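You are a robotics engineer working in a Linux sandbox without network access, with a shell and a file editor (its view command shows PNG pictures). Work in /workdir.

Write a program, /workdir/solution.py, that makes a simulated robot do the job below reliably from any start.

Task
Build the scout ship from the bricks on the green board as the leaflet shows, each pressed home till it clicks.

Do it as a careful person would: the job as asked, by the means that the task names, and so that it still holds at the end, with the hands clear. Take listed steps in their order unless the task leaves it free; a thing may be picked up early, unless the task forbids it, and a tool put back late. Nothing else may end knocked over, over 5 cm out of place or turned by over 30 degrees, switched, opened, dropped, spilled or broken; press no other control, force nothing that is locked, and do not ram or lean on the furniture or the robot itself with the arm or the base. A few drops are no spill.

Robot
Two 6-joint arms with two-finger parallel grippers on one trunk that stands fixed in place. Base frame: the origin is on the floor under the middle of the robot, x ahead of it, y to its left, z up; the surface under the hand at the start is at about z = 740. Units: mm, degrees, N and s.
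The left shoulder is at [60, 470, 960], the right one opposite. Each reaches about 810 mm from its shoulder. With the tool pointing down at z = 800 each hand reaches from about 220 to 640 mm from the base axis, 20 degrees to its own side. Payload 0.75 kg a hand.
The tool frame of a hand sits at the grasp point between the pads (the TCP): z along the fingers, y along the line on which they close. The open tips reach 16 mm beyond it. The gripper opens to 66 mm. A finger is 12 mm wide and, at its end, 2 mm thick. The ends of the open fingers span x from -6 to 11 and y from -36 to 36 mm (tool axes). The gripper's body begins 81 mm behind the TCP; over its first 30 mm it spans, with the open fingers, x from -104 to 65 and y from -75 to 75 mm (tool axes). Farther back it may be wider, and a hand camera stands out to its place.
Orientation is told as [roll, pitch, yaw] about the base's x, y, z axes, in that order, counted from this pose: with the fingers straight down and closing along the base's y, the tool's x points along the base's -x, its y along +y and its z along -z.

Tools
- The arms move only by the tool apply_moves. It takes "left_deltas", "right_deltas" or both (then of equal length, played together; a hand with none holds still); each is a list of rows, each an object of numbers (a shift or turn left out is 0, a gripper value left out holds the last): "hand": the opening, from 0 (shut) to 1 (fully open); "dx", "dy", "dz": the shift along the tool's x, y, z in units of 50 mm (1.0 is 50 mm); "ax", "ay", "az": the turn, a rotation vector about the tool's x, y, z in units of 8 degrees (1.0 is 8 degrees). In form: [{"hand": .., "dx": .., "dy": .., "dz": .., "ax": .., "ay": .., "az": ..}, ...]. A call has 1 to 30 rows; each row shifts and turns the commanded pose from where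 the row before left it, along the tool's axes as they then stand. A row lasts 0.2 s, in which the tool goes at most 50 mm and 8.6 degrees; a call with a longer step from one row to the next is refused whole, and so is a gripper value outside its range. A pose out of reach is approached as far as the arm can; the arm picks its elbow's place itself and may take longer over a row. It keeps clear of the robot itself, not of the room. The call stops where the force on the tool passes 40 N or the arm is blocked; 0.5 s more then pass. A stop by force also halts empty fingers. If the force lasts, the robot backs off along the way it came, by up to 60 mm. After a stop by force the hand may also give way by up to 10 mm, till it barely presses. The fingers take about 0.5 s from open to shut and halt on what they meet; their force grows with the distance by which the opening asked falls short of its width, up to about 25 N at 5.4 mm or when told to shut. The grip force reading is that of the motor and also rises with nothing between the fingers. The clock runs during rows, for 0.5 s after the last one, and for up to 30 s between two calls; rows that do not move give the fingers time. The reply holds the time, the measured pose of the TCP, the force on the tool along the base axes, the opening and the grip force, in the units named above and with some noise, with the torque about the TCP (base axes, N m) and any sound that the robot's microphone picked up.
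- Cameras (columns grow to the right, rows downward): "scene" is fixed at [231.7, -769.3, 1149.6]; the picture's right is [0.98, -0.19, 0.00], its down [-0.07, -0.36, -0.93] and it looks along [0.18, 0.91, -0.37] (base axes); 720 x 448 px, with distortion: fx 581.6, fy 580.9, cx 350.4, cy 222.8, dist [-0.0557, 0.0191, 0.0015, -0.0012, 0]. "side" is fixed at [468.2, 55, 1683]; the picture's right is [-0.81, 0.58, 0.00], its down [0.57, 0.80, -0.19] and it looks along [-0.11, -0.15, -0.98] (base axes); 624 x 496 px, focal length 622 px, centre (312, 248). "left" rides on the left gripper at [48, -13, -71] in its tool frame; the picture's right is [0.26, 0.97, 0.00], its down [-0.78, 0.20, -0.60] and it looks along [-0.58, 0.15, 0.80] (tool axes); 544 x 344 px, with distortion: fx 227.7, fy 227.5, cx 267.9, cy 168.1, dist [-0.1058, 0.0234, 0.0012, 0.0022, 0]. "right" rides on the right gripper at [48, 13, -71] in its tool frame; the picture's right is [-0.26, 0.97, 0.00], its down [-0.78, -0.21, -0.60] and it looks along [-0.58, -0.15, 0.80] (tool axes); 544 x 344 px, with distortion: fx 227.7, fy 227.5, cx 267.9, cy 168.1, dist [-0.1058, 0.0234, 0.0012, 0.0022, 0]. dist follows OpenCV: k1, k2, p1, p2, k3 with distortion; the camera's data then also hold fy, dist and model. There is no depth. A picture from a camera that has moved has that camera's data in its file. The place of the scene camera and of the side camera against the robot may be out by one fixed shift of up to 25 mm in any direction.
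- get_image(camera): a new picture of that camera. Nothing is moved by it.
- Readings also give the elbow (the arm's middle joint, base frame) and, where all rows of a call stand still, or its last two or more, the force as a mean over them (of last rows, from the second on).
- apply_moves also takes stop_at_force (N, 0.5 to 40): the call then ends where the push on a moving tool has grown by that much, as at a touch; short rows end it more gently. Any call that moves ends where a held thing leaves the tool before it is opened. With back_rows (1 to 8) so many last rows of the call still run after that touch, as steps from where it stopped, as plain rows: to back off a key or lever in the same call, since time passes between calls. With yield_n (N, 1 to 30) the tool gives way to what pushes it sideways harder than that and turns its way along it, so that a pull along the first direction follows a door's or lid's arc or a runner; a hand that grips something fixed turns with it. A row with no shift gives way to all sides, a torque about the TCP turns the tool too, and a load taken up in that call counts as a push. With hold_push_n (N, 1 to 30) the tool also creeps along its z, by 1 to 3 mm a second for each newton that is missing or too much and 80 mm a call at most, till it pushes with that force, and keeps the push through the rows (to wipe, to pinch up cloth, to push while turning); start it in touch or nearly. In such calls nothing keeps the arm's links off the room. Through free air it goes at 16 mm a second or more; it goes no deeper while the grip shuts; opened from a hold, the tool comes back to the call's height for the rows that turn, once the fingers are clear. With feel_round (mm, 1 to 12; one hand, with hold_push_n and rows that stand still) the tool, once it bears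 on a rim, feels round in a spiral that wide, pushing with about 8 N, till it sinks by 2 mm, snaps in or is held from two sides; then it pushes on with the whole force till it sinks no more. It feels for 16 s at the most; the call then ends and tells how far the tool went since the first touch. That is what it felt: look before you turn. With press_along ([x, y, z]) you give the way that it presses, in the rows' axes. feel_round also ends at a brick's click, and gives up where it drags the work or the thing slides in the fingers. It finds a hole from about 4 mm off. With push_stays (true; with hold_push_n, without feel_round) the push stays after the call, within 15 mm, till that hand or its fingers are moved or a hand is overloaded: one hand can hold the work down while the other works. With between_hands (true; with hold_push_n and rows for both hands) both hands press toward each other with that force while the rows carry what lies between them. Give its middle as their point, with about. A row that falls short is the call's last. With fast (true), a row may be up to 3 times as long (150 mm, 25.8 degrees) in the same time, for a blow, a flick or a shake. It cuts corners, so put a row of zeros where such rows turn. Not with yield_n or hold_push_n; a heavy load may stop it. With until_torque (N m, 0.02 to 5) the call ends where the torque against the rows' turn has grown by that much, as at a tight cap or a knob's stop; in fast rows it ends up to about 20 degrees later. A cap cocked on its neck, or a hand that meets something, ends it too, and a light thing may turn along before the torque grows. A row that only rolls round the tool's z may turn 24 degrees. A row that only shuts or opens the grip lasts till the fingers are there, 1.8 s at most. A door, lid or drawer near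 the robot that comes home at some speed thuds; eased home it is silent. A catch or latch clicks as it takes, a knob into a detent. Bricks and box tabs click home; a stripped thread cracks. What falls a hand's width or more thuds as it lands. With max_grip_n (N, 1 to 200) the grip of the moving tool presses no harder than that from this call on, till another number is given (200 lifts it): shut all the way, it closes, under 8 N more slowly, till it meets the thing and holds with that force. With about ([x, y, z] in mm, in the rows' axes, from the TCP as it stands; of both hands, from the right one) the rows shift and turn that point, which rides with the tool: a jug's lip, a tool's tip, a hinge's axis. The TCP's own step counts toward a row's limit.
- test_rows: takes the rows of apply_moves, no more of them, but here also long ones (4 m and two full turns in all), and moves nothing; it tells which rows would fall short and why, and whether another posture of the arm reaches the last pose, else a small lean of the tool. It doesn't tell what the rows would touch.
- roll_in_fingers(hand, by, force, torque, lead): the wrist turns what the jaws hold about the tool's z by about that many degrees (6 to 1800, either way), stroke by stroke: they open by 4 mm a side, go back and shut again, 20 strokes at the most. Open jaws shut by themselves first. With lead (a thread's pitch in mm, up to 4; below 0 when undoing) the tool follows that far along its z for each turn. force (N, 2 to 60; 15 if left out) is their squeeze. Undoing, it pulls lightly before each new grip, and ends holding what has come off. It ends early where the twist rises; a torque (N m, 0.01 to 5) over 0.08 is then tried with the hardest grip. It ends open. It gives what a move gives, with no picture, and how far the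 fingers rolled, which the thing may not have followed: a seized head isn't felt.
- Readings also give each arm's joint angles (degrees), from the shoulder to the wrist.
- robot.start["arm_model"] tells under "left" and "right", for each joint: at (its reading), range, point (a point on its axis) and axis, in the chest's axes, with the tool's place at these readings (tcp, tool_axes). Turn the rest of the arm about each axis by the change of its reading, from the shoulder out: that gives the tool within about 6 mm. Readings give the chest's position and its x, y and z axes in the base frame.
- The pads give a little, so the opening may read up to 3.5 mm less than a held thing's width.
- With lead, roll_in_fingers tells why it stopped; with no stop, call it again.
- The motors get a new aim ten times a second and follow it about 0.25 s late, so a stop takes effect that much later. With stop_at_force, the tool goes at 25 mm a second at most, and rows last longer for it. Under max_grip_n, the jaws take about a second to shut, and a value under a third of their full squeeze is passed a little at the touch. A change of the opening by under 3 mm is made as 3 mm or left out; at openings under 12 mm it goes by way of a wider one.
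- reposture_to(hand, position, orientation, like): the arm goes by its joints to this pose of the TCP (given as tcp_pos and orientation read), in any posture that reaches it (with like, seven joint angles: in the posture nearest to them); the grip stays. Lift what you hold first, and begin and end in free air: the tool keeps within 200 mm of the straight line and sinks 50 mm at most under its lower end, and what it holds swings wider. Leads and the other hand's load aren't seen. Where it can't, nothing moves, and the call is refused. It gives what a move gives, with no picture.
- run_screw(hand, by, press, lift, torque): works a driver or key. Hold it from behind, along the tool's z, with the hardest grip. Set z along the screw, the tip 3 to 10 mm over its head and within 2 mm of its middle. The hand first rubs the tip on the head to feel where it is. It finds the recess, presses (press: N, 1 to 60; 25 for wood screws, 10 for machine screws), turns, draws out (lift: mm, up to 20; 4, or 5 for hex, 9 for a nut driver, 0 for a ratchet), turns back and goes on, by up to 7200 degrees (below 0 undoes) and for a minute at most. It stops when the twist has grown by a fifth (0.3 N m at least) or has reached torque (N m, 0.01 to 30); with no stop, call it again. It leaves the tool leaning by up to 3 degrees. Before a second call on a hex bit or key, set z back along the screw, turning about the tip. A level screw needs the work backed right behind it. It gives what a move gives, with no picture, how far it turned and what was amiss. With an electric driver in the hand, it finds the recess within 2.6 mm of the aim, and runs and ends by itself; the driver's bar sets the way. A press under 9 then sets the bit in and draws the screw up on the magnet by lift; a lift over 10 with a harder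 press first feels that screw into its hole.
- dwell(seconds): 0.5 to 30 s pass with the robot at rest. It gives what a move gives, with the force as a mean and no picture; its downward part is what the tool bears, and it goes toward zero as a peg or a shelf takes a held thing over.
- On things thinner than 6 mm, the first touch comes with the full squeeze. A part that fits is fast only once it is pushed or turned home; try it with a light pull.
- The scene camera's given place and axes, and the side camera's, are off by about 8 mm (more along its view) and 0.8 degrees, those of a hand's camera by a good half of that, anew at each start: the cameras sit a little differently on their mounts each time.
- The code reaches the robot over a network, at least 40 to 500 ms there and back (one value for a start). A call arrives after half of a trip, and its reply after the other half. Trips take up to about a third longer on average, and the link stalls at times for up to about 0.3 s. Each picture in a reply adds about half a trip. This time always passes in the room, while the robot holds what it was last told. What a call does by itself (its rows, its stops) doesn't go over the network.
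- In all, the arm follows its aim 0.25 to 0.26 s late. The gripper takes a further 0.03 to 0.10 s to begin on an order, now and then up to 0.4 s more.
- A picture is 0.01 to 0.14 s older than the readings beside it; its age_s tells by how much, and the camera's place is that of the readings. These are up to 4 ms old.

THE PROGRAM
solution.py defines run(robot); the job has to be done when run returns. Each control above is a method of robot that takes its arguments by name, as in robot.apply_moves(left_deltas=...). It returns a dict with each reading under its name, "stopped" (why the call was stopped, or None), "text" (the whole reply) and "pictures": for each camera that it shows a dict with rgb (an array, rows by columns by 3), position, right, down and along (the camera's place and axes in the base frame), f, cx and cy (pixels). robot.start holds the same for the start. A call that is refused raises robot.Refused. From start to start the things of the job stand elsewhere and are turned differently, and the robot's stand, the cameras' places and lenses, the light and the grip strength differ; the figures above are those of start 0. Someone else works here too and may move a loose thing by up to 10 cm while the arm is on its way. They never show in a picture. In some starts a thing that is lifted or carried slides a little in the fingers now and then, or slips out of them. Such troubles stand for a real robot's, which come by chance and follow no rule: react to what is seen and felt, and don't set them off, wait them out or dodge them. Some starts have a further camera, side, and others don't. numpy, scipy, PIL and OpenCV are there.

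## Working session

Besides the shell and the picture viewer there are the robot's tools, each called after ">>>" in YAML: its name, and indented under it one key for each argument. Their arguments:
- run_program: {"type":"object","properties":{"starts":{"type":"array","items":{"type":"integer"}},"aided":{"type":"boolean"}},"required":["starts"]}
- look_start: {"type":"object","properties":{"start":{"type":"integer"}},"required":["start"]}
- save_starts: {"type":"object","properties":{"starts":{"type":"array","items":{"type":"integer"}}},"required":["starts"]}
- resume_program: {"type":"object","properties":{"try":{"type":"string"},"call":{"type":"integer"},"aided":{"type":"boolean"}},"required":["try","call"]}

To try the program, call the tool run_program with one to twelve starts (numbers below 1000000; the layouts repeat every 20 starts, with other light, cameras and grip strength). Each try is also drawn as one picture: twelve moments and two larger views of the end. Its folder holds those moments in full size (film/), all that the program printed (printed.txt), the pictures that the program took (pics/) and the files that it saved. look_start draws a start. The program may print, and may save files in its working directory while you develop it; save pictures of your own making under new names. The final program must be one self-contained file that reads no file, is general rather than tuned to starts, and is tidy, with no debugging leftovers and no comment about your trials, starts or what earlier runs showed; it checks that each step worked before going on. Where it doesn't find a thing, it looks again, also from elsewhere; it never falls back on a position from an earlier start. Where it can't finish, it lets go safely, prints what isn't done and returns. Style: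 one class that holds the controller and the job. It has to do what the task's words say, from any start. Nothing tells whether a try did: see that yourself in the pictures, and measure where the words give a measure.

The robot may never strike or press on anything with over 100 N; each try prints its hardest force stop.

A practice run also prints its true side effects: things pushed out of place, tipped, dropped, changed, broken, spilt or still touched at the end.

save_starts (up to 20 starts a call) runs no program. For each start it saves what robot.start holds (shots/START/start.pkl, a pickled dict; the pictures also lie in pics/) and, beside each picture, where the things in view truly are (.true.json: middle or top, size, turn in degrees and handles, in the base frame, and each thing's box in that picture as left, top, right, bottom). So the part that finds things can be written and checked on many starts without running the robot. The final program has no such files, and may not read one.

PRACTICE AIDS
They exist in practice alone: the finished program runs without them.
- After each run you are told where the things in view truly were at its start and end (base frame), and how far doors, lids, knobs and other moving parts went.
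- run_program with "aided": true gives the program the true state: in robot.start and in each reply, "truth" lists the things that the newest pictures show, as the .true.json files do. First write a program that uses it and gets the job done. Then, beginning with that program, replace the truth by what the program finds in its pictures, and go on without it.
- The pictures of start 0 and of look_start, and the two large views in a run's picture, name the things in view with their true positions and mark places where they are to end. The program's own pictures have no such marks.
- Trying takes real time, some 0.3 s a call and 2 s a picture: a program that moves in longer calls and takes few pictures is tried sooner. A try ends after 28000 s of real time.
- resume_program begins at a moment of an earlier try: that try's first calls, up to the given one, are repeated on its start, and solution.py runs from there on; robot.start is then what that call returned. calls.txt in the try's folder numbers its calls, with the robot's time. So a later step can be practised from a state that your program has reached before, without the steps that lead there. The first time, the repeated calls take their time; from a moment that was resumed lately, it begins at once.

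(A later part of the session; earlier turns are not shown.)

```bash
cd /workdir; wc -l src/*.py dev/log.py; cat src/a_geometry.py src/b_vision.py
```

```text
   122 src/a_geometry.py
   195 src/b_vision.py
   184 src/c_belief.py
   404 src/d_bricks.py
   160 src/e_room.py
  1011 src/f_job.py
   118 dev/log.py
  2194 total
"""Builds the scout ship from the loose bricks, guided by the two hand cameras.

Units are mm, degrees and N. A pose is a 4 x 4 matrix. A brick's frame lies in the
middle of its underside, with x along its length or the way its slope faces.
"""
from itertools import cycle, islice, product
from types import SimpleNamespace as Record

import cv2
import numpy as np
from scipy.spatial.transform import Rotation

# ---------------------------------------------------------------- frames


def turn(vector):
    return cv2.Rodrigues(np.radians(np.array(vector, float)))[0]


def about_x(angle):
    return turn([angle, 0, 0])


def about_y(angle):
    return turn([0, angle, 0])


def about_z(angle):
    return turn([0, 0, angle])


def frame(rotation=np.eye(3), origin=(0, 0, 0)):
    pose = np.eye(4)
    pose[:3, :3], pose[:3, 3] = rotation, origin
    return pose


def shifted(x=0, y=0, z=0):
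    return frame(origin=(x, y, z))


def inverse(pose):
    return frame(pose[:3, :3].T, -pose[:3, :3].T @ pose[:3, 3])


def moved(step):
    """The pose made by a shift and a rotation vector."""
    return frame(turn(step[3:]), step[:3])


def step_between(first, second):
    """The shift and rotation vector that lead from one pose to another, in the first's axes."""
    change = inverse(first) @ second
    return np.r_[change[:3, 3], Rotation.from_matrix(change[:3, :3]).as_rotvec(degrees=True)]


def carry(pose, points):
    return points @ pose[:3, :3].T + pose[:3, 3]


def unit(vectors):
    return vectors / np.maximum(np.linalg.norm(vectors, axis=-1, keepdims=True), 1e-9)


def angle_between(first, second):
    return np.degrees(np.arccos(np.clip(unit(first) @ unit(second), -1, 1)))


def tilt_of(pose):
    return angle_between(pose[:3, 2], UP)


def box_distance(points, half):
    """Signed distance of points from a box centred on the origin."""
    beyond = np.abs(points[..., :len(half)]) - half
    return np.linalg.norm(np.maximum(beyond, 0), axis=-1) + np.minimum(beyond.max(-1), 0)


UP = np.array([0., 0., 1.])
DOWN = np.diag([-1., 1., -1.])

# ---------------------------------------------------------------- the arms

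HANDS = ("left", "right")
SHOULDER = {"left": np.array([60., 470., 960.]), "right": np.array([60., -470., 960.])}
UPPER_ARM, UPPER_ARM_BEND, FOREARM, WRIST_TO_TCP = 305.82, 11.2, 300., 199.8
MOUNT = {"left": moved([48.05, -12.7, -71.8, -31.15, -23.97, 72.43]),
         "right": moved([48.15, 12.9, -71.1, -25.68, -33.38, 100.8])}
FULL_OPENING, TIP = 66., 16.


def forward(hand, joints):
    base, shoulder, elbow, twist, pitch, roll = joints
    swing = about_z(base)
    forearm = swing @ about_y(shoulder + elbow)
    wrist = UPPER_ARM * swing @ about_y(shoulder + UPPER_ARM_BEND)[:, 2] + FOREARM * forearm[:, 2]
    tool = forearm @ about_z(twist) @ about_y(pitch) @ about_z(roll)
    return frame(tool, SHOULDER[hand] + wrist + WRIST_TO_TCP * tool[:, 2])


def backward(hand, pose):
    """The elbow-up joint angles that reach a pose, or None."""
    wrist = pose[:3, 3] - WRIST_TO_TCP * pose[:3, 2] - SHOULDER[hand]
    span = np.linalg.norm(wrist)
    if not 100 < span < UPPER_ARM + FOREARM:
        return None
    base = np.degrees(np.arctan2(wrist[1], wrist[0]))
    slant = angle_between(wrist, UP)
    squares = UPPER_ARM ** 2 - FOREARM ** 2
    upper = slant - np.degrees(np.arccos((span ** 2 + squares) / (2 * UPPER_ARM * span)))
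    fore = slant + np.degrees(np.arccos((span ** 2 - squares) / (2 * FOREARM * span)))
    rest = (about_z(base) @ about_y(fore)).T @ pose[:3, :3]
    wrist_angles = np.degrees([np.arctan2(rest[1, 2], rest[0, 2]), np.arccos(np.clip(rest[2, 2], -1, 1)),
                               np.arctan2(rest[2, 1], -rest[2, 0])])
    return np.r_[base, upper - UPPER_ARM_BEND, fore - upper + UPPER_ARM_BEND, wrist_angles]


def finger_points(opening, side, heights):
    """Corners of one finger's cross-sections at these distances behind its tip (tool axes)."""
    return np.array([[x, side * (opening / 2 + y), TIP - h] for h in heights
                     for x in (9.43 + .204 * h, -.31 - .36 * h) for y in (.1 * h, 2.2 + .422 * h)])

# ---------------------------------------------------------------- pictures

MAT_COLOUR = np.array([.70, 1., .865])


def make_view(picture, hand, joints, opening):
    focal = np.array([picture["f"], picture.get("fy", picture["f"])], float)
    return Record(hand=hand, joints=joints, opening=opening, rgb=picture["rgb"].astype(np.float32), focal=focal,
                  centre=np.array([picture["cx"], picture["cy"]], float) - .5,
                  lens=np.array(picture.get("dist", np.zeros(5)), float))


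def project(view, points):
    """Pixels of points given in the camera's axes."""
    depth = np.maximum(points[..., 2], 1.)
    x, y = points[..., 0] / depth, points[..., 1] / depth
    r = np.minimum(x * x + y * y, 4)
    k1, k2, p1, p2, k3 = view.lens
    gain = 1 + r * (k1 + r * (k2 + r * k3))
    bent = np.stack([x * gain + 2 * p1 * x * y + p2 * (r + 2 * x * x),
                     y * gain + 2 * p2 * x * y + p1 * (r + 2 * y * y)], -1)
    return bent * view.focal + view.centre


def sight_lines(view, pixels):
    """Unit directions, in the camera's axes, of pixels."""
    flat = ((pixels - view.centre) / view.focal).reshape(-1, 1, 2)
    flat = cv2.undistortPoints(flat, np.eye(3), view.lens).reshape(pixels.shape)
    return unit(np.concatenate([flat, np.ones_like(flat[..., :1])], -1))


def sample(image, pixels, outside=None):
    places = pixels.reshape(-1, pixels.shape[-2], 2).astype(np.float32)
    border = dict(borderMode=cv2.BORDER_REPLICATE) if outside is None else dict(borderValue=outside)
    return cv2.remap(image, places, None, cv2.INTER_LINEAR, **border).reshape(pixels.shape[:-1] + image.shape[2:])


def mat_colour(rgb):
    """Colour of the greenest large patch of a picture, and the share of the picture that it covers."""
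    smooth = cv2.blur(rgb, (5, 5))[::2, ::2].reshape(-1, 3)
    lit = smooth[smooth[:, 1] > 45]
    if len(lit) < 500:
        return MAT_COLOUR * 128, 0.
    green = np.log(lit + 5) @ [-.75, 1, -.25]
    patch = green > np.percentile(green, 96) - .1
    return np.median(lit[patch], 0), patch.sum() / len(smooth) * (np.median(green[patch]) > .08)


def balance(view, mat):
    """Adds maps of redness, blueness, greenness, greyness and brightness, freed of the camera's colour cast."""
    level = np.log(cv2.GaussianBlur(view.rgb, (0, 0), .6) * (MAT_COLOUR / mat).astype(np.float32) + .05)
    view.red, view.blue = level[..., 0] - level[..., 1], level[..., 2] - level[..., 1]
    view.green = -.75 * view.red - .25 * view.blue
    view.grey = -np.maximum(view.green, view.red - view.blue - .05)
    view.bright = level.max(-1)
    view.glaring = (view.rgb[..., 0] > 245) & (view.rgb[..., 2] < 225)
    view.tones = 100 * np.log(cv2.GaussianBlur(view.rgb, (0, 0), .5) + 25)
    view.ridges = ridge_maps(view.tones, 5)
    on_mat = (np.abs(view.green - .27) < .06) & (np.abs(view.blue + .13) < .1)
    if on_mat.sum() > 2000:
        view.bright -= np.median(view.bright[on_mat])


def cover(mask, view, points, margin=2):
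    """Paints the outline of a convex body (camera axes) into a mask."""
    outline = cv2.convexHull(np.round(np.clip(project(view, points), -3000, 3000)).astype(np.int32))
    cv2.fillConvexPoly(mask, outline, 1)
    if margin:
        cv2.polylines(mask, [outline], True, 1, 2 * margin)


def paint_slab(mask, view, seen, half, value=1):
    """Paints a flat rectangle into a mask, as far as it lies in front of the camera."""
    pixels = np.stack(np.meshgrid(*[np.arange(0., size, 2) + .5 for size in mask.shape[::-1]]), -1)
    eye, lines = inverse(seen)[:3, 3], sight_lines(view, pixels) @ seen[:3, :3]
    inside = box_distance(eye + lines * eye[2] / np.maximum(-lines[..., 2:], 1e-6), half) < 0
    mask[cv2.resize(inside.astype(np.uint8), mask.shape[::-1]) > 0] = value


def finger_mask(view, mount):
    mask = np.zeros(view.rgb.shape[:2], np.float32)
    for side in (-1, 1):
        cover(mask, view, carry(inverse(mount), finger_points(view.opening, side, (0, 40, 80))))
        knuckle = np.array([[x, side * (view.opening / 2 + y), z]
                            for x, y, z in product((-30, 0, 22), (8, 38), (-32, -50, -75))])
        cover(mask, view, carry(inverse(mount), knuckle))
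    return mask


def edge_pixels(view, seen, edges):
    """Pixels of edge samples and their normals, which point away from the body."""
    pixels = project(view, carry(seen, edges.points))
    along = unit(project(view, carry(seen, edges.points + .2 * edges.along)) - pixels)
    normals = along[:, ::-1] * [1, -1]
    outward = project(view, carry(seen, edges.points + .2 * edges.outward)) - pixels
    return pixels, normals * np.where((outward * normals).sum(1) < 0, -1, 1)[:, None]


def strongest_step(image, pixels, normals, reach):
    """Offset and size of the best edge along each normal: a fall of a plain map, any change of a colour one."""
    offsets = np.arange(-reach - 1.5, reach + 1.51, .5)
    across = normals[:, None, None, ::-1] * [1, -1] * np.array([-1., 0., 1.])[:, None]
    profile = sample(image, pixels[:, None, None] + offsets[:, None, None] * normals[:, None, None] + across).mean(2)
    fall = profile[:, :-4] - profile[:, 4:]
    if fall.ndim == 3:
        fall = np.linalg.norm(fall, axis=-1)
    best, rows = fall[:, 1:-1].argmax(1) + 1, np.arange(len(fall))
    before, peak, after = fall[rows, best - 1], fall[rows, best], fall[rows, best + 1]
    fine = np.clip((before - after) / np.minimum(before - 2 * peak + after, -1e-6), -1, 1) / 4
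    return offsets[best + 2] + fine, peak * (peak >= np.maximum(before, after))


def edge_terms(view, image, seen, edges, reach, least, hidden):
    """Normal equations for a step of the pose `seen` (thing in camera) that lays its edges on the picture's."""
    pixels, normals = edge_pixels(view, seen, edges)
    offsets, strength = strongest_step(image, pixels, normals, reach)
    free = sample(hidden, np.stack([pixels, pixels + (offsets + 2)[:, None] * normals,
                                    pixels + (offsets - 2)[:, None] * normals]), 1).max(0) < .1
    free &= edges.weight > 0
    nudges = np.concatenate([np.broadcast_to(np.eye(3)[:, None], (3, len(pixels), 3)),
                             np.radians(np.cross(np.eye(3)[:, None], edges.points))])
    slopes = ((project(view, carry(seen, edges.points + .01 * nudges)) - pixels) * normals).sum(-1).T / .01
    found = free & (strength > least)
    weights = found * edges.weight / (1 + (offsets / (.4 * reach)) ** 2) ** 2
    return Record(matrix=slopes.T @ (slopes * weights[:, None]), vector=slopes.T @ (weights * offsets),
                  free=free.sum(), hits=(found & (np.abs(offsets) < 1)).sum())


def ridge_maps(image, half_strength):
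    """For eight directions, how plainly the colour changes that way at each pixel, from 0 to 1."""
    slopes = np.stack([cv2.Sobel(image, -1, 1, 0), cv2.Sobel(image, -1, 0, 1)], -1) / 8
    change = [np.linalg.norm(slopes @ about_z(22.5 * k)[:2, 0], axis=-1) for k in range(8)]
    return np.array([cv2.GaussianBlur(c / (c + half_strength), (0, 0), 1) for c in change], np.float32)


def ridge_slots(normals):
    return np.round(np.degrees(np.arctan2(normals[..., 1], normals[..., 0])) / 22.5).astype(int) % 8


def edge_support(view, seen, edges, shifts, hidden):
    """How well a picture bears out these edges when the pose `seen` is shifted by each of these (camera axes)."""
    pixels = project(view, carry(seen, edges.points) + shifts[:, None])
    height, width = hidden.shape
    stacked = np.clip(pixels, 0, [width - 1, height - 1])
    stacked[..., 1] += height * ridge_slots(edge_pixels(view, seen, edges)[1])
    support = (sample(view.ridges.reshape(-1, width), stacked) - .3) * (1 - sample(hidden, pixels, 1))
    return support @ edges.weight


def slab_edges(half, levels, eye, spacing, noise):
    """Samples on the outline of a flat rectangle; `levels` are its heights on the sides away from and toward `eye`."""
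    points, along, outward = [], [], []
    for axis, side in product((0, 1), (-1, 1)):
        normal, tangent = np.eye(3)[axis] * side, np.eye(3)[1 - axis]
        level = levels[int(eye @ normal > half[axis])]
        for t in np.arange(spacing, half[1 - axis], spacing):
            points += [normal * half[axis] + tangent * t * sign + UP * level for sign in (-1, 1)]
            along += [tangent] * 2
            outward += [normal] * 2
    return Record(points=np.array(points), along=np.array(along), outward=np.array(outward),
                  weight=np.full(len(points), noise ** -2))


def finger_edges(opening):
    """Samples on the outline of both fingertips as the hand's camera sees them (tool axes)."""
    points, along, outward = [], [], []
    for side in (-1, 1):
        corners = finger_points(opening, side, (0, 28))
        for first, last, count, away in ((0, 2, 7, [0, 0, 1]), (1, 5, 14, [1, side * .3, .4]),
                                         (2, 6, 14, [-1, -side * .3, .4])):
            span = corners[last] - corners[first]
            points += [corners[first] + span * t for t in np.linspace(.15, .85, count)]
            along += [unit(span)] * count
            outward += [away] * count
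    return Record(points=np.array(points), along=np.array(along), outward=np.array(outward, float), weight=2.)


def fit_mount(view):
    """The camera's pose in the tool frame, from where the fingertips show; None if they aren't found."""
    nominal, edges = MOUNT[view.hand], finger_edges(view.opening)
    shade = cv2.GaussianBlur(np.clip(view.bright, -1.1, -.2), (0, 0), 1.5)
    shifts = np.stack(np.meshgrid(*[np.arange(-45., 46., 1.5)] * 2), -1).reshape(-1, 1, 2)
    guesses = []
    for depth in range(-20, 21, 4):
        pixels, normals = edge_pixels(view, inverse(nominal @ shifted(z=depth)), edges)
        score = (sample(shade, shifts + pixels + 2.5 * normals) - sample(shade, shifts + pixels - 2.5 * normals)).sum(1)
        slide = -shifts[score.argmax(), 0] * (90 - depth) / view.focal
        guesses.append((score.max(), nominal @ shifted(*slide, depth)))
    mount = max(guesses, key=lambda guess: guess[0])[1]
    prior = np.diag(np.repeat([8., .4], 3) ** -2.)
    for reach in (8, 6, 4, 3, 2, 2, 2):
        terms = edge_terms(view, -view.rgb.mean(-1), inverse(mount), edges, reach, 10, np.zeros_like(view.bright))
        off = step_between(np.eye(4), mount @ inverse(nominal))
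        mount = inverse(moved(np.linalg.solve(terms.matrix + prior, terms.vector + prior @ off))) @ mount
    return mount if terms.hits > .5 * terms.free else None
```

```bash
cd /workdir; cat src/d_bricks.py
```

```text
# ---------------------------------------------------------------- bricks

HEIGHT, LIP, WALL, STUD_RADIUS, STUD_HEIGHT = 9.6, 1.7, 1.4, 2.4, 1.7
MIDDLE = np.array([0, 0, HEIGHT / 2])
HOLLOW, STUD_TOP, STUD_SIDE = 8, 9, 10
KINDS = {"white": ("2x3", "2x4"), "yellow": ("2x2",), "purple": ("2x2",), "orange": ("slope",), "blue": ("slope",),
         "black": ("slope",), "red": ("slope",)}
COLOURLESS = ("white", "black")
IN_GLARE = {"red": "reddish", "orange": "reddish", "yellow": "yellowish", "blue": "bluish", "black": "sheen"}


def make_shape(length, sloped=False):
    """A brick two studs wide: its faces, samples on its edges, its studs and the turns that leave it alike."""
    half = np.array([4 * length - .1, 7.9])
    front = [(half[0], LIP), (0, HEIGHT)] if sloped else [(half[0], HEIGHT)]
    profile = np.array([(-half[0], 0), (half[0], 0), *front, (-half[0], HEIGHT)])
    count = len(profile)
    rings = [np.insert(profile, 1, side * half[1], axis=1) for side in (-1, 1)]
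    sides = np.roll(rings[0], -1, 0) - rings[0]
    normals = np.vstack([unit(np.cross([0, 1, 0], sides)), [[0, -1, 0], [0, 1, 0]]])
    lines = [(rings[0][i], rings[1][i], (i - 1) % count, i) for i in range(count)]
    lines += [(rings[k][i], rings[k][(i + 1) % count], i, count + k) for k in (0, 1) for i in range(count)]
    samples = []
    for first, last, *faces in lines:
        pieces = int(np.ceil(np.linalg.norm(last - first) / 2))
        samples += [(first + (last - first) * (i + .5) / pieces, (last - first) / pieces, faces) for i in range(pieces)]
    points, spans, faces = map(np.array, zip(*samples))
    studs = np.array([(x, y) for x in np.arange(4 - 4 * length, 0 if sloped else 4 * length, 8.) for y in (-4, 4)])
    spokes = np.array([about_z(angle)[:, 0] for angle in range(0, 360, 45)] * len(studs))
    rims = np.repeat(np.c_[studs, np.full(len(studs), HEIGHT + STUD_HEIGHT)], 8, 0) + STUD_RADIUS * spokes
    corners = np.vstack(rings)
    skin = np.array([(x, y, np.interp(x, *profile[:1:-1].T)) for x in np.arange(2 - 4 * length, 4 * length, 2)
                     for y in range(-6, 7, 2)])
    rests = [UP, np.array([0., 1., 0.]), np.array([1., 0., 0.])]
    rests += [np.array([0., -1., 0.]), about_y(-140)[:, 2], -UP] if sloped else [-UP]
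    return Record(half=half, sloped=sloped, normals=normals, offsets=(corners @ normals.T).max(0), corners=corners,
                  points=points, spans=spans, faces=faces, studs=studs, rims=rims, spokes=spokes,
                  hull=np.vstack([corners, rims]), skin=skin, radius=np.hypot(*half), rests=rests,
                  tubes=np.array([(x, 0) for x in np.arange(8 - 4 * length, 4 * length, 8.)]),
                  alike=[0] if sloped else [0, 90, 180, 270] if length == 2 else [0, 180])


SHAPES = {"2x2": make_shape(2), "2x3": make_shape(3), "2x4": make_shape(4), "slope": make_shape(2, sloped=True)}


def colour_score(view, colour):
    """Above 0 where a pixel has this colour; it is sure from 1 on."""
    red, blue, bright = view.red, view.blue, view.bright
    margins = {
        "red": lambda: [(red - .45) / .1, (.25 - blue) / .1, (blue + .1 + .22 * red) / .07],
        "orange": lambda: [(red - .32 + .12 * blue) / .05, (-blue - .1 - .25 * red) / .07],
        "yellow": lambda: [(-blue - .6) / .1, (.32 - .12 * blue - red) / .05],
        "blue": lambda: [(blue - .15) / .1, (blue - red - .4) / .1, (-.03 - red) / .1],
        "purple": lambda: [(blue - .2) / .1, (red + .01) / .07],
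        "white": lambda: [(view.table_warmth - .12 + .1 * view.on_mat - red + blue) / .06, (.15 - blue) / .05,
                          (.14 - view.green) / .05, (.2 - red) / .05, np.where(view.glaring, (blue + .1) / .05, 1),
                          (bright - np.where(view.on_plate, view.plate_bright, -.7)) / .15],
        "black": lambda: [(-.7 - bright) / .25, (.35 - np.abs(blue)) / .1, (.35 - red) / .1,
                          np.maximum((.2 - view.green) / .07, (-.95 - bright) / .2)],
        "reddish": lambda: [np.maximum(red - .36, red + blue - .06) / .06, (red - .12) / .05, (.2 - blue) / .1],
        "yellowish": lambda: [(-blue - np.where(view.on_mat, .3, .53)) / .07, (.6 - red) / .1],
        "bluish": lambda: [(blue - .08 - .12 * view.on_plate) / .07, (.1 - red) / .1],
        "sheen": lambda: [view.on_mat * 2 - 1, (.13 - view.green) / .05, (.35 - np.abs(blue)) / .1, (.4 - red) / .1,
                          (.15 - bright) / .1],
        "ground": lambda: [np.maximum(np.minimum((view.green - .17) / .05, (.02 - blue) / .07),
                                      np.min([(-blue - .14) / .05, (blue + .62) / .1, (.44 - red) / .07], 0))],
    }
    return np.clip(np.min(margins[colour](), 0), -1, 1)


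def evidence(view, colour, hidden):
    """+1 where the picture shows this colour, -1 where it shows the ground, 0 where it can't tell."""
    own = np.maximum(colour_score(view, colour), colour_score(view, IN_GLARE.get(colour, colour)))
    against = np.maximum(colour_score(view, "ground") * (.45 + .55 * view.on_mat if colour == "white" else 1), .15)
    return (np.where(own > -1, np.maximum(own, 0) + np.minimum(own, 0) * against, -against)
            * (1 - hidden)).astype(np.float32)


def cast(shape, eye, lines):
    """For sight lines from `eye` (brick frame): the face that each meets (-1: none) and where."""
    closing = lines @ shape.normals.T
    closing[np.abs(closing) < 1e-9] = 1e-9
    reach = (shape.offsets - shape.normals @ eye) / closing
    entering = np.where(closing < 0, reach, -np.inf)
    hit = entering.max(1) < np.where(closing > 0, reach, np.inf).min(1)
    return np.where(hit, entering.argmax(1), -1), eye + lines * np.maximum(entering.max(1), 0)[:, None]


def through_studs(shape, eye, lines, radius=STUD_RADIUS):
    """For sight lines: whether each passes through a stud, and whether it enters by the stud's top."""
    rise = np.where(np.abs(lines[:, 2:]) < 1e-6, 1e-6, lines[:, 2:])
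    top, foot = ((eye + lines * (level - eye[2]) / rise)[:, None, :2] - shape.studs
                 for level in (HEIGHT + STUD_HEIGHT, HEIGHT))
    span = foot - top
    share = np.clip(-(top * span).sum(-1) / np.maximum((span * span).sum(-1), 1e-9), 0, 1)
    return ((np.linalg.norm(top + share[..., None] * span, axis=-1) < radius).any(1),
            (np.linalg.norm(top, axis=-1) < radius).any(1) & (eye[2] > HEIGHT))


def brick_edges(shape, eye, creases):
    """Samples on a brick's outline as seen from `eye`, with or without the creases inside it."""
    facing = (shape.normals @ eye > shape.offsets)[shape.faces]
    outline = facing[:, 0] != facing[:, 1]
    keep = (facing.any(1) if creases else outline) & ~through_studs(shape, eye, unit(shape.points - eye))[0]
    lines = unit(shape.rims - eye)
    proud = (cast(shape, eye, lines)[0] < 0) & ~through_studs(shape, eye, lines, STUD_RADIUS - .1)[0] | \
        (cast(shape, eye, lines)[0] < 0) & (shape.spokes @ (MIDDLE - eye) * (eye[2] - HEIGHT) > 0)
    return Record(points=np.vstack([shape.points[keep], shape.rims[proud]]),
                  along=np.vstack([unit(shape.spans[keep]), np.cross(UP, shape.spokes[proud])]),
                  outward=np.vstack([shape.normals[shape.faces[keep]].sum(1), shape.spokes[proud] + UP]),
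                  weight=np.r_[np.where(outline[keep], 1., .3), np.full(proud.sum(), .3)])


def patches(shape, eye, lines):
    """For sight lines: a number for each evenly lit part of the brick that they meet, -1 where they miss it."""
    face, points = cast(shape, eye, lines)
    part = face.copy()
    hollow = (face == 0) & (box_distance(points, shape.half - WALL) < 0)
    tube = np.linalg.norm(points[:, None, :2] - shape.tubes, axis=-1).min(1)
    part[hollow & (np.abs(tube - 2.83) > .45)] = HOLLOW
    studded, on_top = through_studs(shape, eye, lines)
    studded &= (face < 0) | (eye[2] > HEIGHT)
    part[studded] = np.where(on_top[studded], STUD_TOP, STUD_SIDE)
    return part


def make_sighting(view, colour, centre, radius):
    """The part of a picture round a point of the table, made ready for fitting a brick of this colour."""
    point = carry(inverse(view.pose), centre)
    pixel, size = project(view, point), view.focal[0] * radius / max(point[2], 40)
    low = np.clip(pixel - size, 0, view.rgb.shape[1::-1]).astype(int)
    high = np.clip(pixel + size + 1, 0, view.rgb.shape[1::-1]).astype(int)
    pixels = np.stack(np.meshgrid(*map(np.arange, low, high)), -1).reshape(-1, 2)
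    proof = evidence(view, colour, view.hidden)
    smooth = cv2.GaussianBlur(view.rgb, (0, 0), .5)
    at = pixels[:, 1], pixels[:, 0]
    return Record(view=view, camera=view.pose, evidence=proof, smooth=smooth, pixels=pixels, votes=proof[at],
                  lines=sight_lines(view, pixels.astype(float)) if len(pixels) else np.zeros((0, 3)),
                  tones=np.log(smooth[at] + 25), free=view.hidden[at] < .5, middle=pixel,
                  scale=view.focal[0] / max(point[2], 40))


def blob_pixel(sighting):
    """The middle of the largest and most central patch of the wanted colour, or None."""
    mask = np.zeros(sighting.evidence.shape, np.uint8)
    mask[sighting.pixels[:, 1], sighting.pixels[:, 0]] = sighting.votes > .3
    _, _, stats, middles = cv2.connectedComponentsWithStats(cv2.morphologyEx(mask, cv2.MORPH_OPEN, np.ones((3, 3))))
    areas = stats[1:, cv2.CC_STAT_AREA] / sighting.scale ** 2
    if not (areas > 40).any():
        return None
    away = np.linalg.norm(middles[1:] - sighting.middle, axis=1) / sighting.scale
    return middles[1 + np.argmax(areas * (areas > 40) / (100 + away ** 2))]


def attitudes(shape, flat):
    """Rotations that cover the ways a brick can rest on level ground, or else all the ways it can lean."""
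    if flat:
        ups = shape.rests
    else:
        rings = ((18, 8), (36, 12), (54, 16), (72, 16), (108, 16), (126, 16), (144, 12), (162, 8))
        ups = [about_z(360 * i / count) @ about_y(tilt)[:, 2] for tilt, count in rings
               for i in range(count // len(shape.alike))]
    leans = [Rotation.align_vectors(UP, up)[0].as_matrix() for up in ups]
    return np.array([about_z(heading) @ lean for lean in leans for heading in range(0, 360, 10 if flat else 15)])


def rough_poses(shape, sightings, centre, turns, count):
    """The likeliest unlike poses, out of these rotations, of a brick whose middle lies near `centre`."""
    score, pad = np.zeros(len(turns)), 110
    for sighting in sightings:
        view, to_camera = sighting.view, inverse(sighting.camera)
        middle = carry(to_camera, centre)
        flatten = (project(view, middle + to_camera[:3, :3].T) - project(view, middle)).T @ turns
        pixels, steps = (np.einsum("hij,kj->hki", flatten, v) for v in (shape.points - MIDDLE, shape.spans))
        facing = ((sighting.camera[:3, 3] - centre) @ turns @ shape.normals.T > shape.offsets - shape.normals @ MIDDLE)
        facing = facing[:, shape.faces]
        outline = facing[..., 0] != facing[..., 1]
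        normals = steps[..., ::-1] * [1, -1]
        normals *= np.sign((normals * pixels).sum(-1, keepdims=True))
        area = normals[..., 0] * outline
        swept = (normals * pixels).sum(-1, keepdims=True) * outline[..., None]
        pixels = pixels - (pixels * swept).sum(1, keepdims=True) / swept.sum(1, keepdims=True) / 1.5
        blob = blob_pixel(sighting)
        origin, size = tuple(map(float, project(view, middle) if blob is None else blob)), (2 * pad + 1,) * 2
        summed = cv2.getRectSubPix(sighting.evidence, size, origin).cumsum(1)
        summed -= summed[:, [pad]]
        ridges, slot = ridge_maps(cv2.getRectSubPix(sighting.smooth, size, origin), 6), ridge_slots(normals)
        length = np.linalg.norm(steps, axis=-1) * np.where(outline, 1, .5) * facing.any(-1)
        x, y = np.moveaxis(np.clip(np.round(pixels).astype(int), 12 - pad, pad - 12) + pad, -1, 0)
        slides = np.round(np.array([-1.6, -.8, 0, .8, 1.6]) * sighting.scale).astype(int)
        score += np.max([(summed[y + j, x + i] * area + 3 * (ridges[slot, y + j, x + i] - .3) * length).sum(1)
                         for i, j in product(slides, slides)], 0) / sighting.scale ** 2
    poses = []
    for best in np.argsort(-score):
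        pose = frame(turns[best], centre - turns[best] @ MIDDLE)
        if all(turn_between(shape, pose, other) > 28 for other in poses):
            poses.append(pose)
        if len(poses) == count:
            break
    return poses


def turn_between(shape, first, second):
    traces = [np.trace((first[:3, :3] @ about_z(angle)).T @ second[:3, :3]) for angle in shape.alike]
    return np.degrees(np.arccos(np.clip((max(traces) - 1) / 2, -1, 1)))


def brick_terms(shape, sighting, seen, reach):
    """Edge terms of a brick: from afar by its colour's outline, from near by all its edges."""
    close = reach <= 2
    edges = brick_edges(shape, inverse(seen)[:3, 3], close)
    image, least = (sighting.smooth, 9) if close else (sighting.evidence, .3)
    return edge_terms(sighting.view, image, seen, edges, reach, least, sighting.view.hidden)


def refine(shape, sightings, pose, prior=None, reaches=(7, 5, 4, 3, 2, 2, 1.5)):
    """The brick's pose that best fits the pictures, each trusted to a fraction of a mm and the last most.

    A prior is a pose and a matrix that weighs the step to it.
    """
    for reach in reaches:
        matrix, vector = np.diag(np.repeat([3., 12.], 3) ** -2.), np.zeros(6)
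        for sighting in sightings:
            terms = brick_terms(shape, sighting, inverse(sighting.camera) @ pose, reach)
            doubt = np.diag(np.repeat([.05 if sighting is sightings[-1] else .3, .2], 3) ** 2)
            soften = np.linalg.inv(np.eye(6) + terms.matrix @ doubt)
            matrix, vector = matrix + soften @ terms.matrix, vector + soften @ terms.vector
        if prior is not None:
            matrix, vector = matrix + prior[1], vector + prior[1] @ step_between(pose, prior[0])
        pose = pose @ moved(np.linalg.solve(matrix, vector))
    return pose


def likeness(shape, sighting, seen):
    """How well a brick at this pose explains a picture, in square mm of its outline."""
    eye = inverse(seen)[:3, 3]
    part = patches(shape, eye, sighting.lines @ seen[:3, :3])
    score, typical = np.where(part == HOLLOW, np.maximum(sighting.votes, .5), sighting.votes)[part >= 0].sum(), {}
    for number in np.unique(part[(part >= 0) & sighting.free]):
        tones = sighting.tones[(part == number) & sighting.free]
        typical[number] = np.median(tones, 0)
        uneven = np.square(tones - typical[number]).mean(1)
        score -= .7 * (uneven / (uneven + (.25 if number in (HOLLOW, STUD_SIDE) else .1) ** 2)).sum()
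        score -= .15 * len(tones) * (number in (HOLLOW, STUD_SIDE))
    if HOLLOW in typical and 0 in typical:
        score += (part == HOLLOW).sum() * np.clip((typical[0].max() - typical[HOLLOW].max() - .25) / .3, -.8, .2)
    edges = brick_edges(shape, eye, True)
    pixels, normals = edge_pixels(sighting.view, seen, edges)
    offsets, strength = strongest_step(sighting.smooth, pixels, normals, 1.5)
    support = strength / (strength + 12) * np.exp(-offsets ** 2) - .3
    support *= edges.weight * (sample(sighting.view.hidden, pixels[None], 1)[0] < .5)
    return score / sighting.scale ** 2 + 3 * support.sum()


def colour_areas(fit, sightings):
    """How much of each colour the pictures show within a fitted brick's outline."""
    areas = dict.fromkeys(KINDS, 0)
    for sighting in sightings:
        seen = inverse(sighting.camera) @ fit.pose
        face = cast(fit.shape, inverse(seen)[:3, 3], sighting.lines @ seen[:3, :3])[0]
        columns, rows = sighting.pixels[(face >= 0) & sighting.free].T
        for colour in KINDS:
            areas[colour] += (colour_score(sighting.view, colour)[rows, columns] > .3).sum()
    return areas


def resting(shape, pose, level):
    """The pose lowered onto level ground, with a weight that leaves it free only to slide and turn there."""
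    pose = shifted(z=level - carry(pose, shape.hull)[:, 2].min()) @ pose
    up = np.outer(pose[2, :3], pose[2, :3])
    weight = np.zeros((6, 6))
    weight[:3, :3], weight[3:, 3:] = up / .4 ** 2, (np.eye(3) - up) / .3 ** 2
    return pose, weight


def fit_brick(shape, sightings, centre, levels, may_lean):
    """Poses that a brick near `centre` may have, flat on one of the levels or leaning, with their scores."""
    def starts(flat, count):
        poses = rough_poses(shape, sightings, centre, attitudes(shape, flat), count)
        return poses if shape.sloped else poses + [pose @ frame(about_x(180), 2 * MIDDLE) for pose in poses]

    def rated(pose, cost, flat):
        score = np.mean([likeness(shape, sighting, inverse(sighting.camera) @ pose) for sighting in sightings])
        return Record(shape=shape, pose=pose, score=score - cost, flat=flat)

    fits = []
    for pose, level in product(starts(True, 8), levels):
        prior = resting(shape, pose, level)
        fits.append(rated(refine(shape, sightings, prior[0], prior), 0, True))
    for pose in starts(False, 8 if may_lean else 3):
        pose = refine(shape, sightings, pose)
        sunk = max(min(levels) - 1.5 - carry(pose, shape.hull)[:, 2].min(), 0)
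        if min(angle_between(pose[2, :3], about_z(angle) @ up) for up in shape.rests for angle in shape.alike) > 6:
            fits.append(rated(pose, (8 if may_lean else 30) + 6 * sunk, False))
    return fits


def crossing(sightings, level):
    """The point that the colour blobs of the pictures show, near this height; None if there is no blob."""
    matrix, vector, count = np.diag([1e-6, 1e-6, .02]), np.array([0, 0, .02 * level]), 0
    for sighting in sightings:
        pixel = blob_pixel(sighting)
        if pixel is not None:
            line = sighting.camera[:3, :3] @ sight_lines(sighting.view, pixel)
            across = np.eye(3) - np.outer(line, line)
            matrix, vector, count = matrix + across, vector + across @ sighting.camera[:3, 3], count + 1
    return np.linalg.solve(matrix, vector) if count else None


def colour_blobs(view, colour):
    """Points just above the board where a picture shows a crisp, brick-sized patch of this colour."""
    mask, square = ((colour_score(view, colour) > .3) & (view.hidden < .5)).astype(np.uint8), np.ones((3, 3))
    count, labels, stats, middles = cv2.connectedComponentsWithStats(cv2.morphologyEx(mask, cv2.MORPH_OPEN, square))
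    centres = []
    for number in range(1, count):
        *_, width, height, area = stats[number]
        line = sight_lines(view, middles[number])
        sight = view.pose[:3, :3] @ line
        distance = (BOARD_TOP + 4 - view.pose[2, 3]) / min(sight[2], -.35)
        size = area * (distance * line[2] / view.focal[0]) ** 2 * line[2]
        least, most = (110, 950) if colour == "white" else (70, 520)
        if sight[2] < -.35 and least < size < most and max(width, height) ** 2 < 5 * area:
            border = cv2.morphologyEx((labels == number).astype(np.uint8), cv2.MORPH_GRADIENT, square) > view.hidden
            if colour not in COLOURLESS or np.median(view.ridges[:, border].max(0)) > .55:
                centres.append(view.pose[:3, 3] + distance * sight)
    return centres


def in_plain_view(view, point, within):
    """Whether a brick at this point would show whole in a picture, and near enough."""
    points = carry(inverse(view.pose), point + 12 * np.vstack([np.eye(3), -np.eye(3), np.zeros(3)]))
    return (points[:, 2].min() > .6 * np.linalg.norm(points[-1]) and np.linalg.norm(points[-1]) < within
            and sample(view.hidden, project(view, points)[None], 1).max() < .1)


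def squared(pose, closing):
    """A brick's pose in the tool frame once the fingers have centred it and lined up this axis of it."""
    axes = Rotation.align_vectors([0, 1, 0], pose[:3, :3] @ closing)[0].as_matrix() @ pose[:3, :3]
    return frame(axes, carry(pose, MIDDLE) * [1, 0, 1] - axes @ MIDDLE)


def unblocked(points, eye, parts):
    """Whether each point can be seen from `eye` past these parts of the ship."""
    free = np.ones(len(points), bool)
    for part in parts:
        near, far = carry(inverse(part.seat), eye), carry(inverse(part.seat), points)
        face, entry = cast(Record(normals=part.shape.normals, offsets=part.shape.offsets - .2), near, unit(far - near))
        free &= (face < 0) | (np.linalg.norm(entry - near, axis=1) > np.linalg.norm(far - near, axis=1))
    return free


def joined(*pieces):
    return Record(**{name: np.concatenate([vars(piece)[name] for piece in pieces]) for name in vars(pieces[0])})


def ship_edges(parts, eye):
    """Samples on the edges of the ship (plate frame); those that can't be seen from `eye` have no weight."""
    pieces = []
    for part in parts:
        edges, axes = brick_edges(part.shape, carry(inverse(part.seat), eye), True), part.seat[:3, :3]
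        points = carry(part.seat, edges.points)
        pieces.append(Record(points=points, along=edges.along @ axes.T, outward=edges.outward @ axes.T,
                             weight=.5 * edges.weight * unblocked(points, eye, parts)))
    return joined(*pieces)


def stud_arcs(shape, eye):
    """Samples on the sides that the studs turn toward `eye`."""
    spokes = np.array([about_z(angle) @ unit(eye * [1, 1, 0]) for angle in (-40, 0, 40)] * len(shape.studs))
    centres = np.repeat(np.c_[shape.studs, np.full(len(shape.studs), HEIGHT + STUD_HEIGHT / 2)], 3, 0)
    return Record(points=centres + STUD_RADIUS * spokes, along=np.cross(UP, spokes), outward=spokes,
                  weight=np.full(len(spokes), 1.5 * (eye[2] > HEIGHT)))


def fit_held(shape, view, mount, pose):
    """The pose in the tool frame of a brick between the fingers; it is expected at `pose`, but may have slid."""
    middle, to_camera, spread = carry(pose, MIDDLE), inverse(mount), np.array([1., 1., 1.])

    def slid(x, z, pitch):
        return frame(about_y(pitch), middle + [x, 0, z]) @ shifted(*-middle) @ pose

    def edges_at(place):
        edges = brick_edges(shape, carry(inverse(place), mount[:3, 3]), True)
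        edges.weight = np.where(np.abs(edges.along @ place[1, :3]) > .9, 2., .5)
        return edges

    slides = np.array(list(product(np.arange(-8, 8.1, .5), [0], np.arange(-3, 7.1, 1))))
    options = []
    for pitch in range(-42, 43, 6):
        place = slid(0, 0, pitch)
        edges = joined(edges_at(place), stud_arcs(shape, carry(inverse(place), mount[:3, 3])))
        score = (edge_support(view, to_camera @ place, edges, slides @ mount[:3, :3], view.fingers)
                 - np.log1p(np.square(slides).sum(1)) - 2 * np.log1p((pitch / 2) ** 2))
        options.append((score.max(), *slides[score.argmax(), ::2], pitch))
    score, *slide = max(options)
    state = np.array(slide, float)
    expected = state * (np.abs(state) > 1.6)
    for reach in (2, 2, 1.5, 1.5):
        place = slid(*state)
        terms = edge_terms(view, view.tones, to_camera @ place, edges_at(place), reach, 8, view.fingers)
        lever = np.array([step_between(place, slid(*state + .01 * step)) for step in np.eye(3)]).T / .01
        state += np.linalg.solve(lever.T @ terms.matrix @ lever + np.diag(spread ** -2),
                                 lever.T @ terms.vector + (expected - state) / spread ** 2)
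    return slid(*state), score
```

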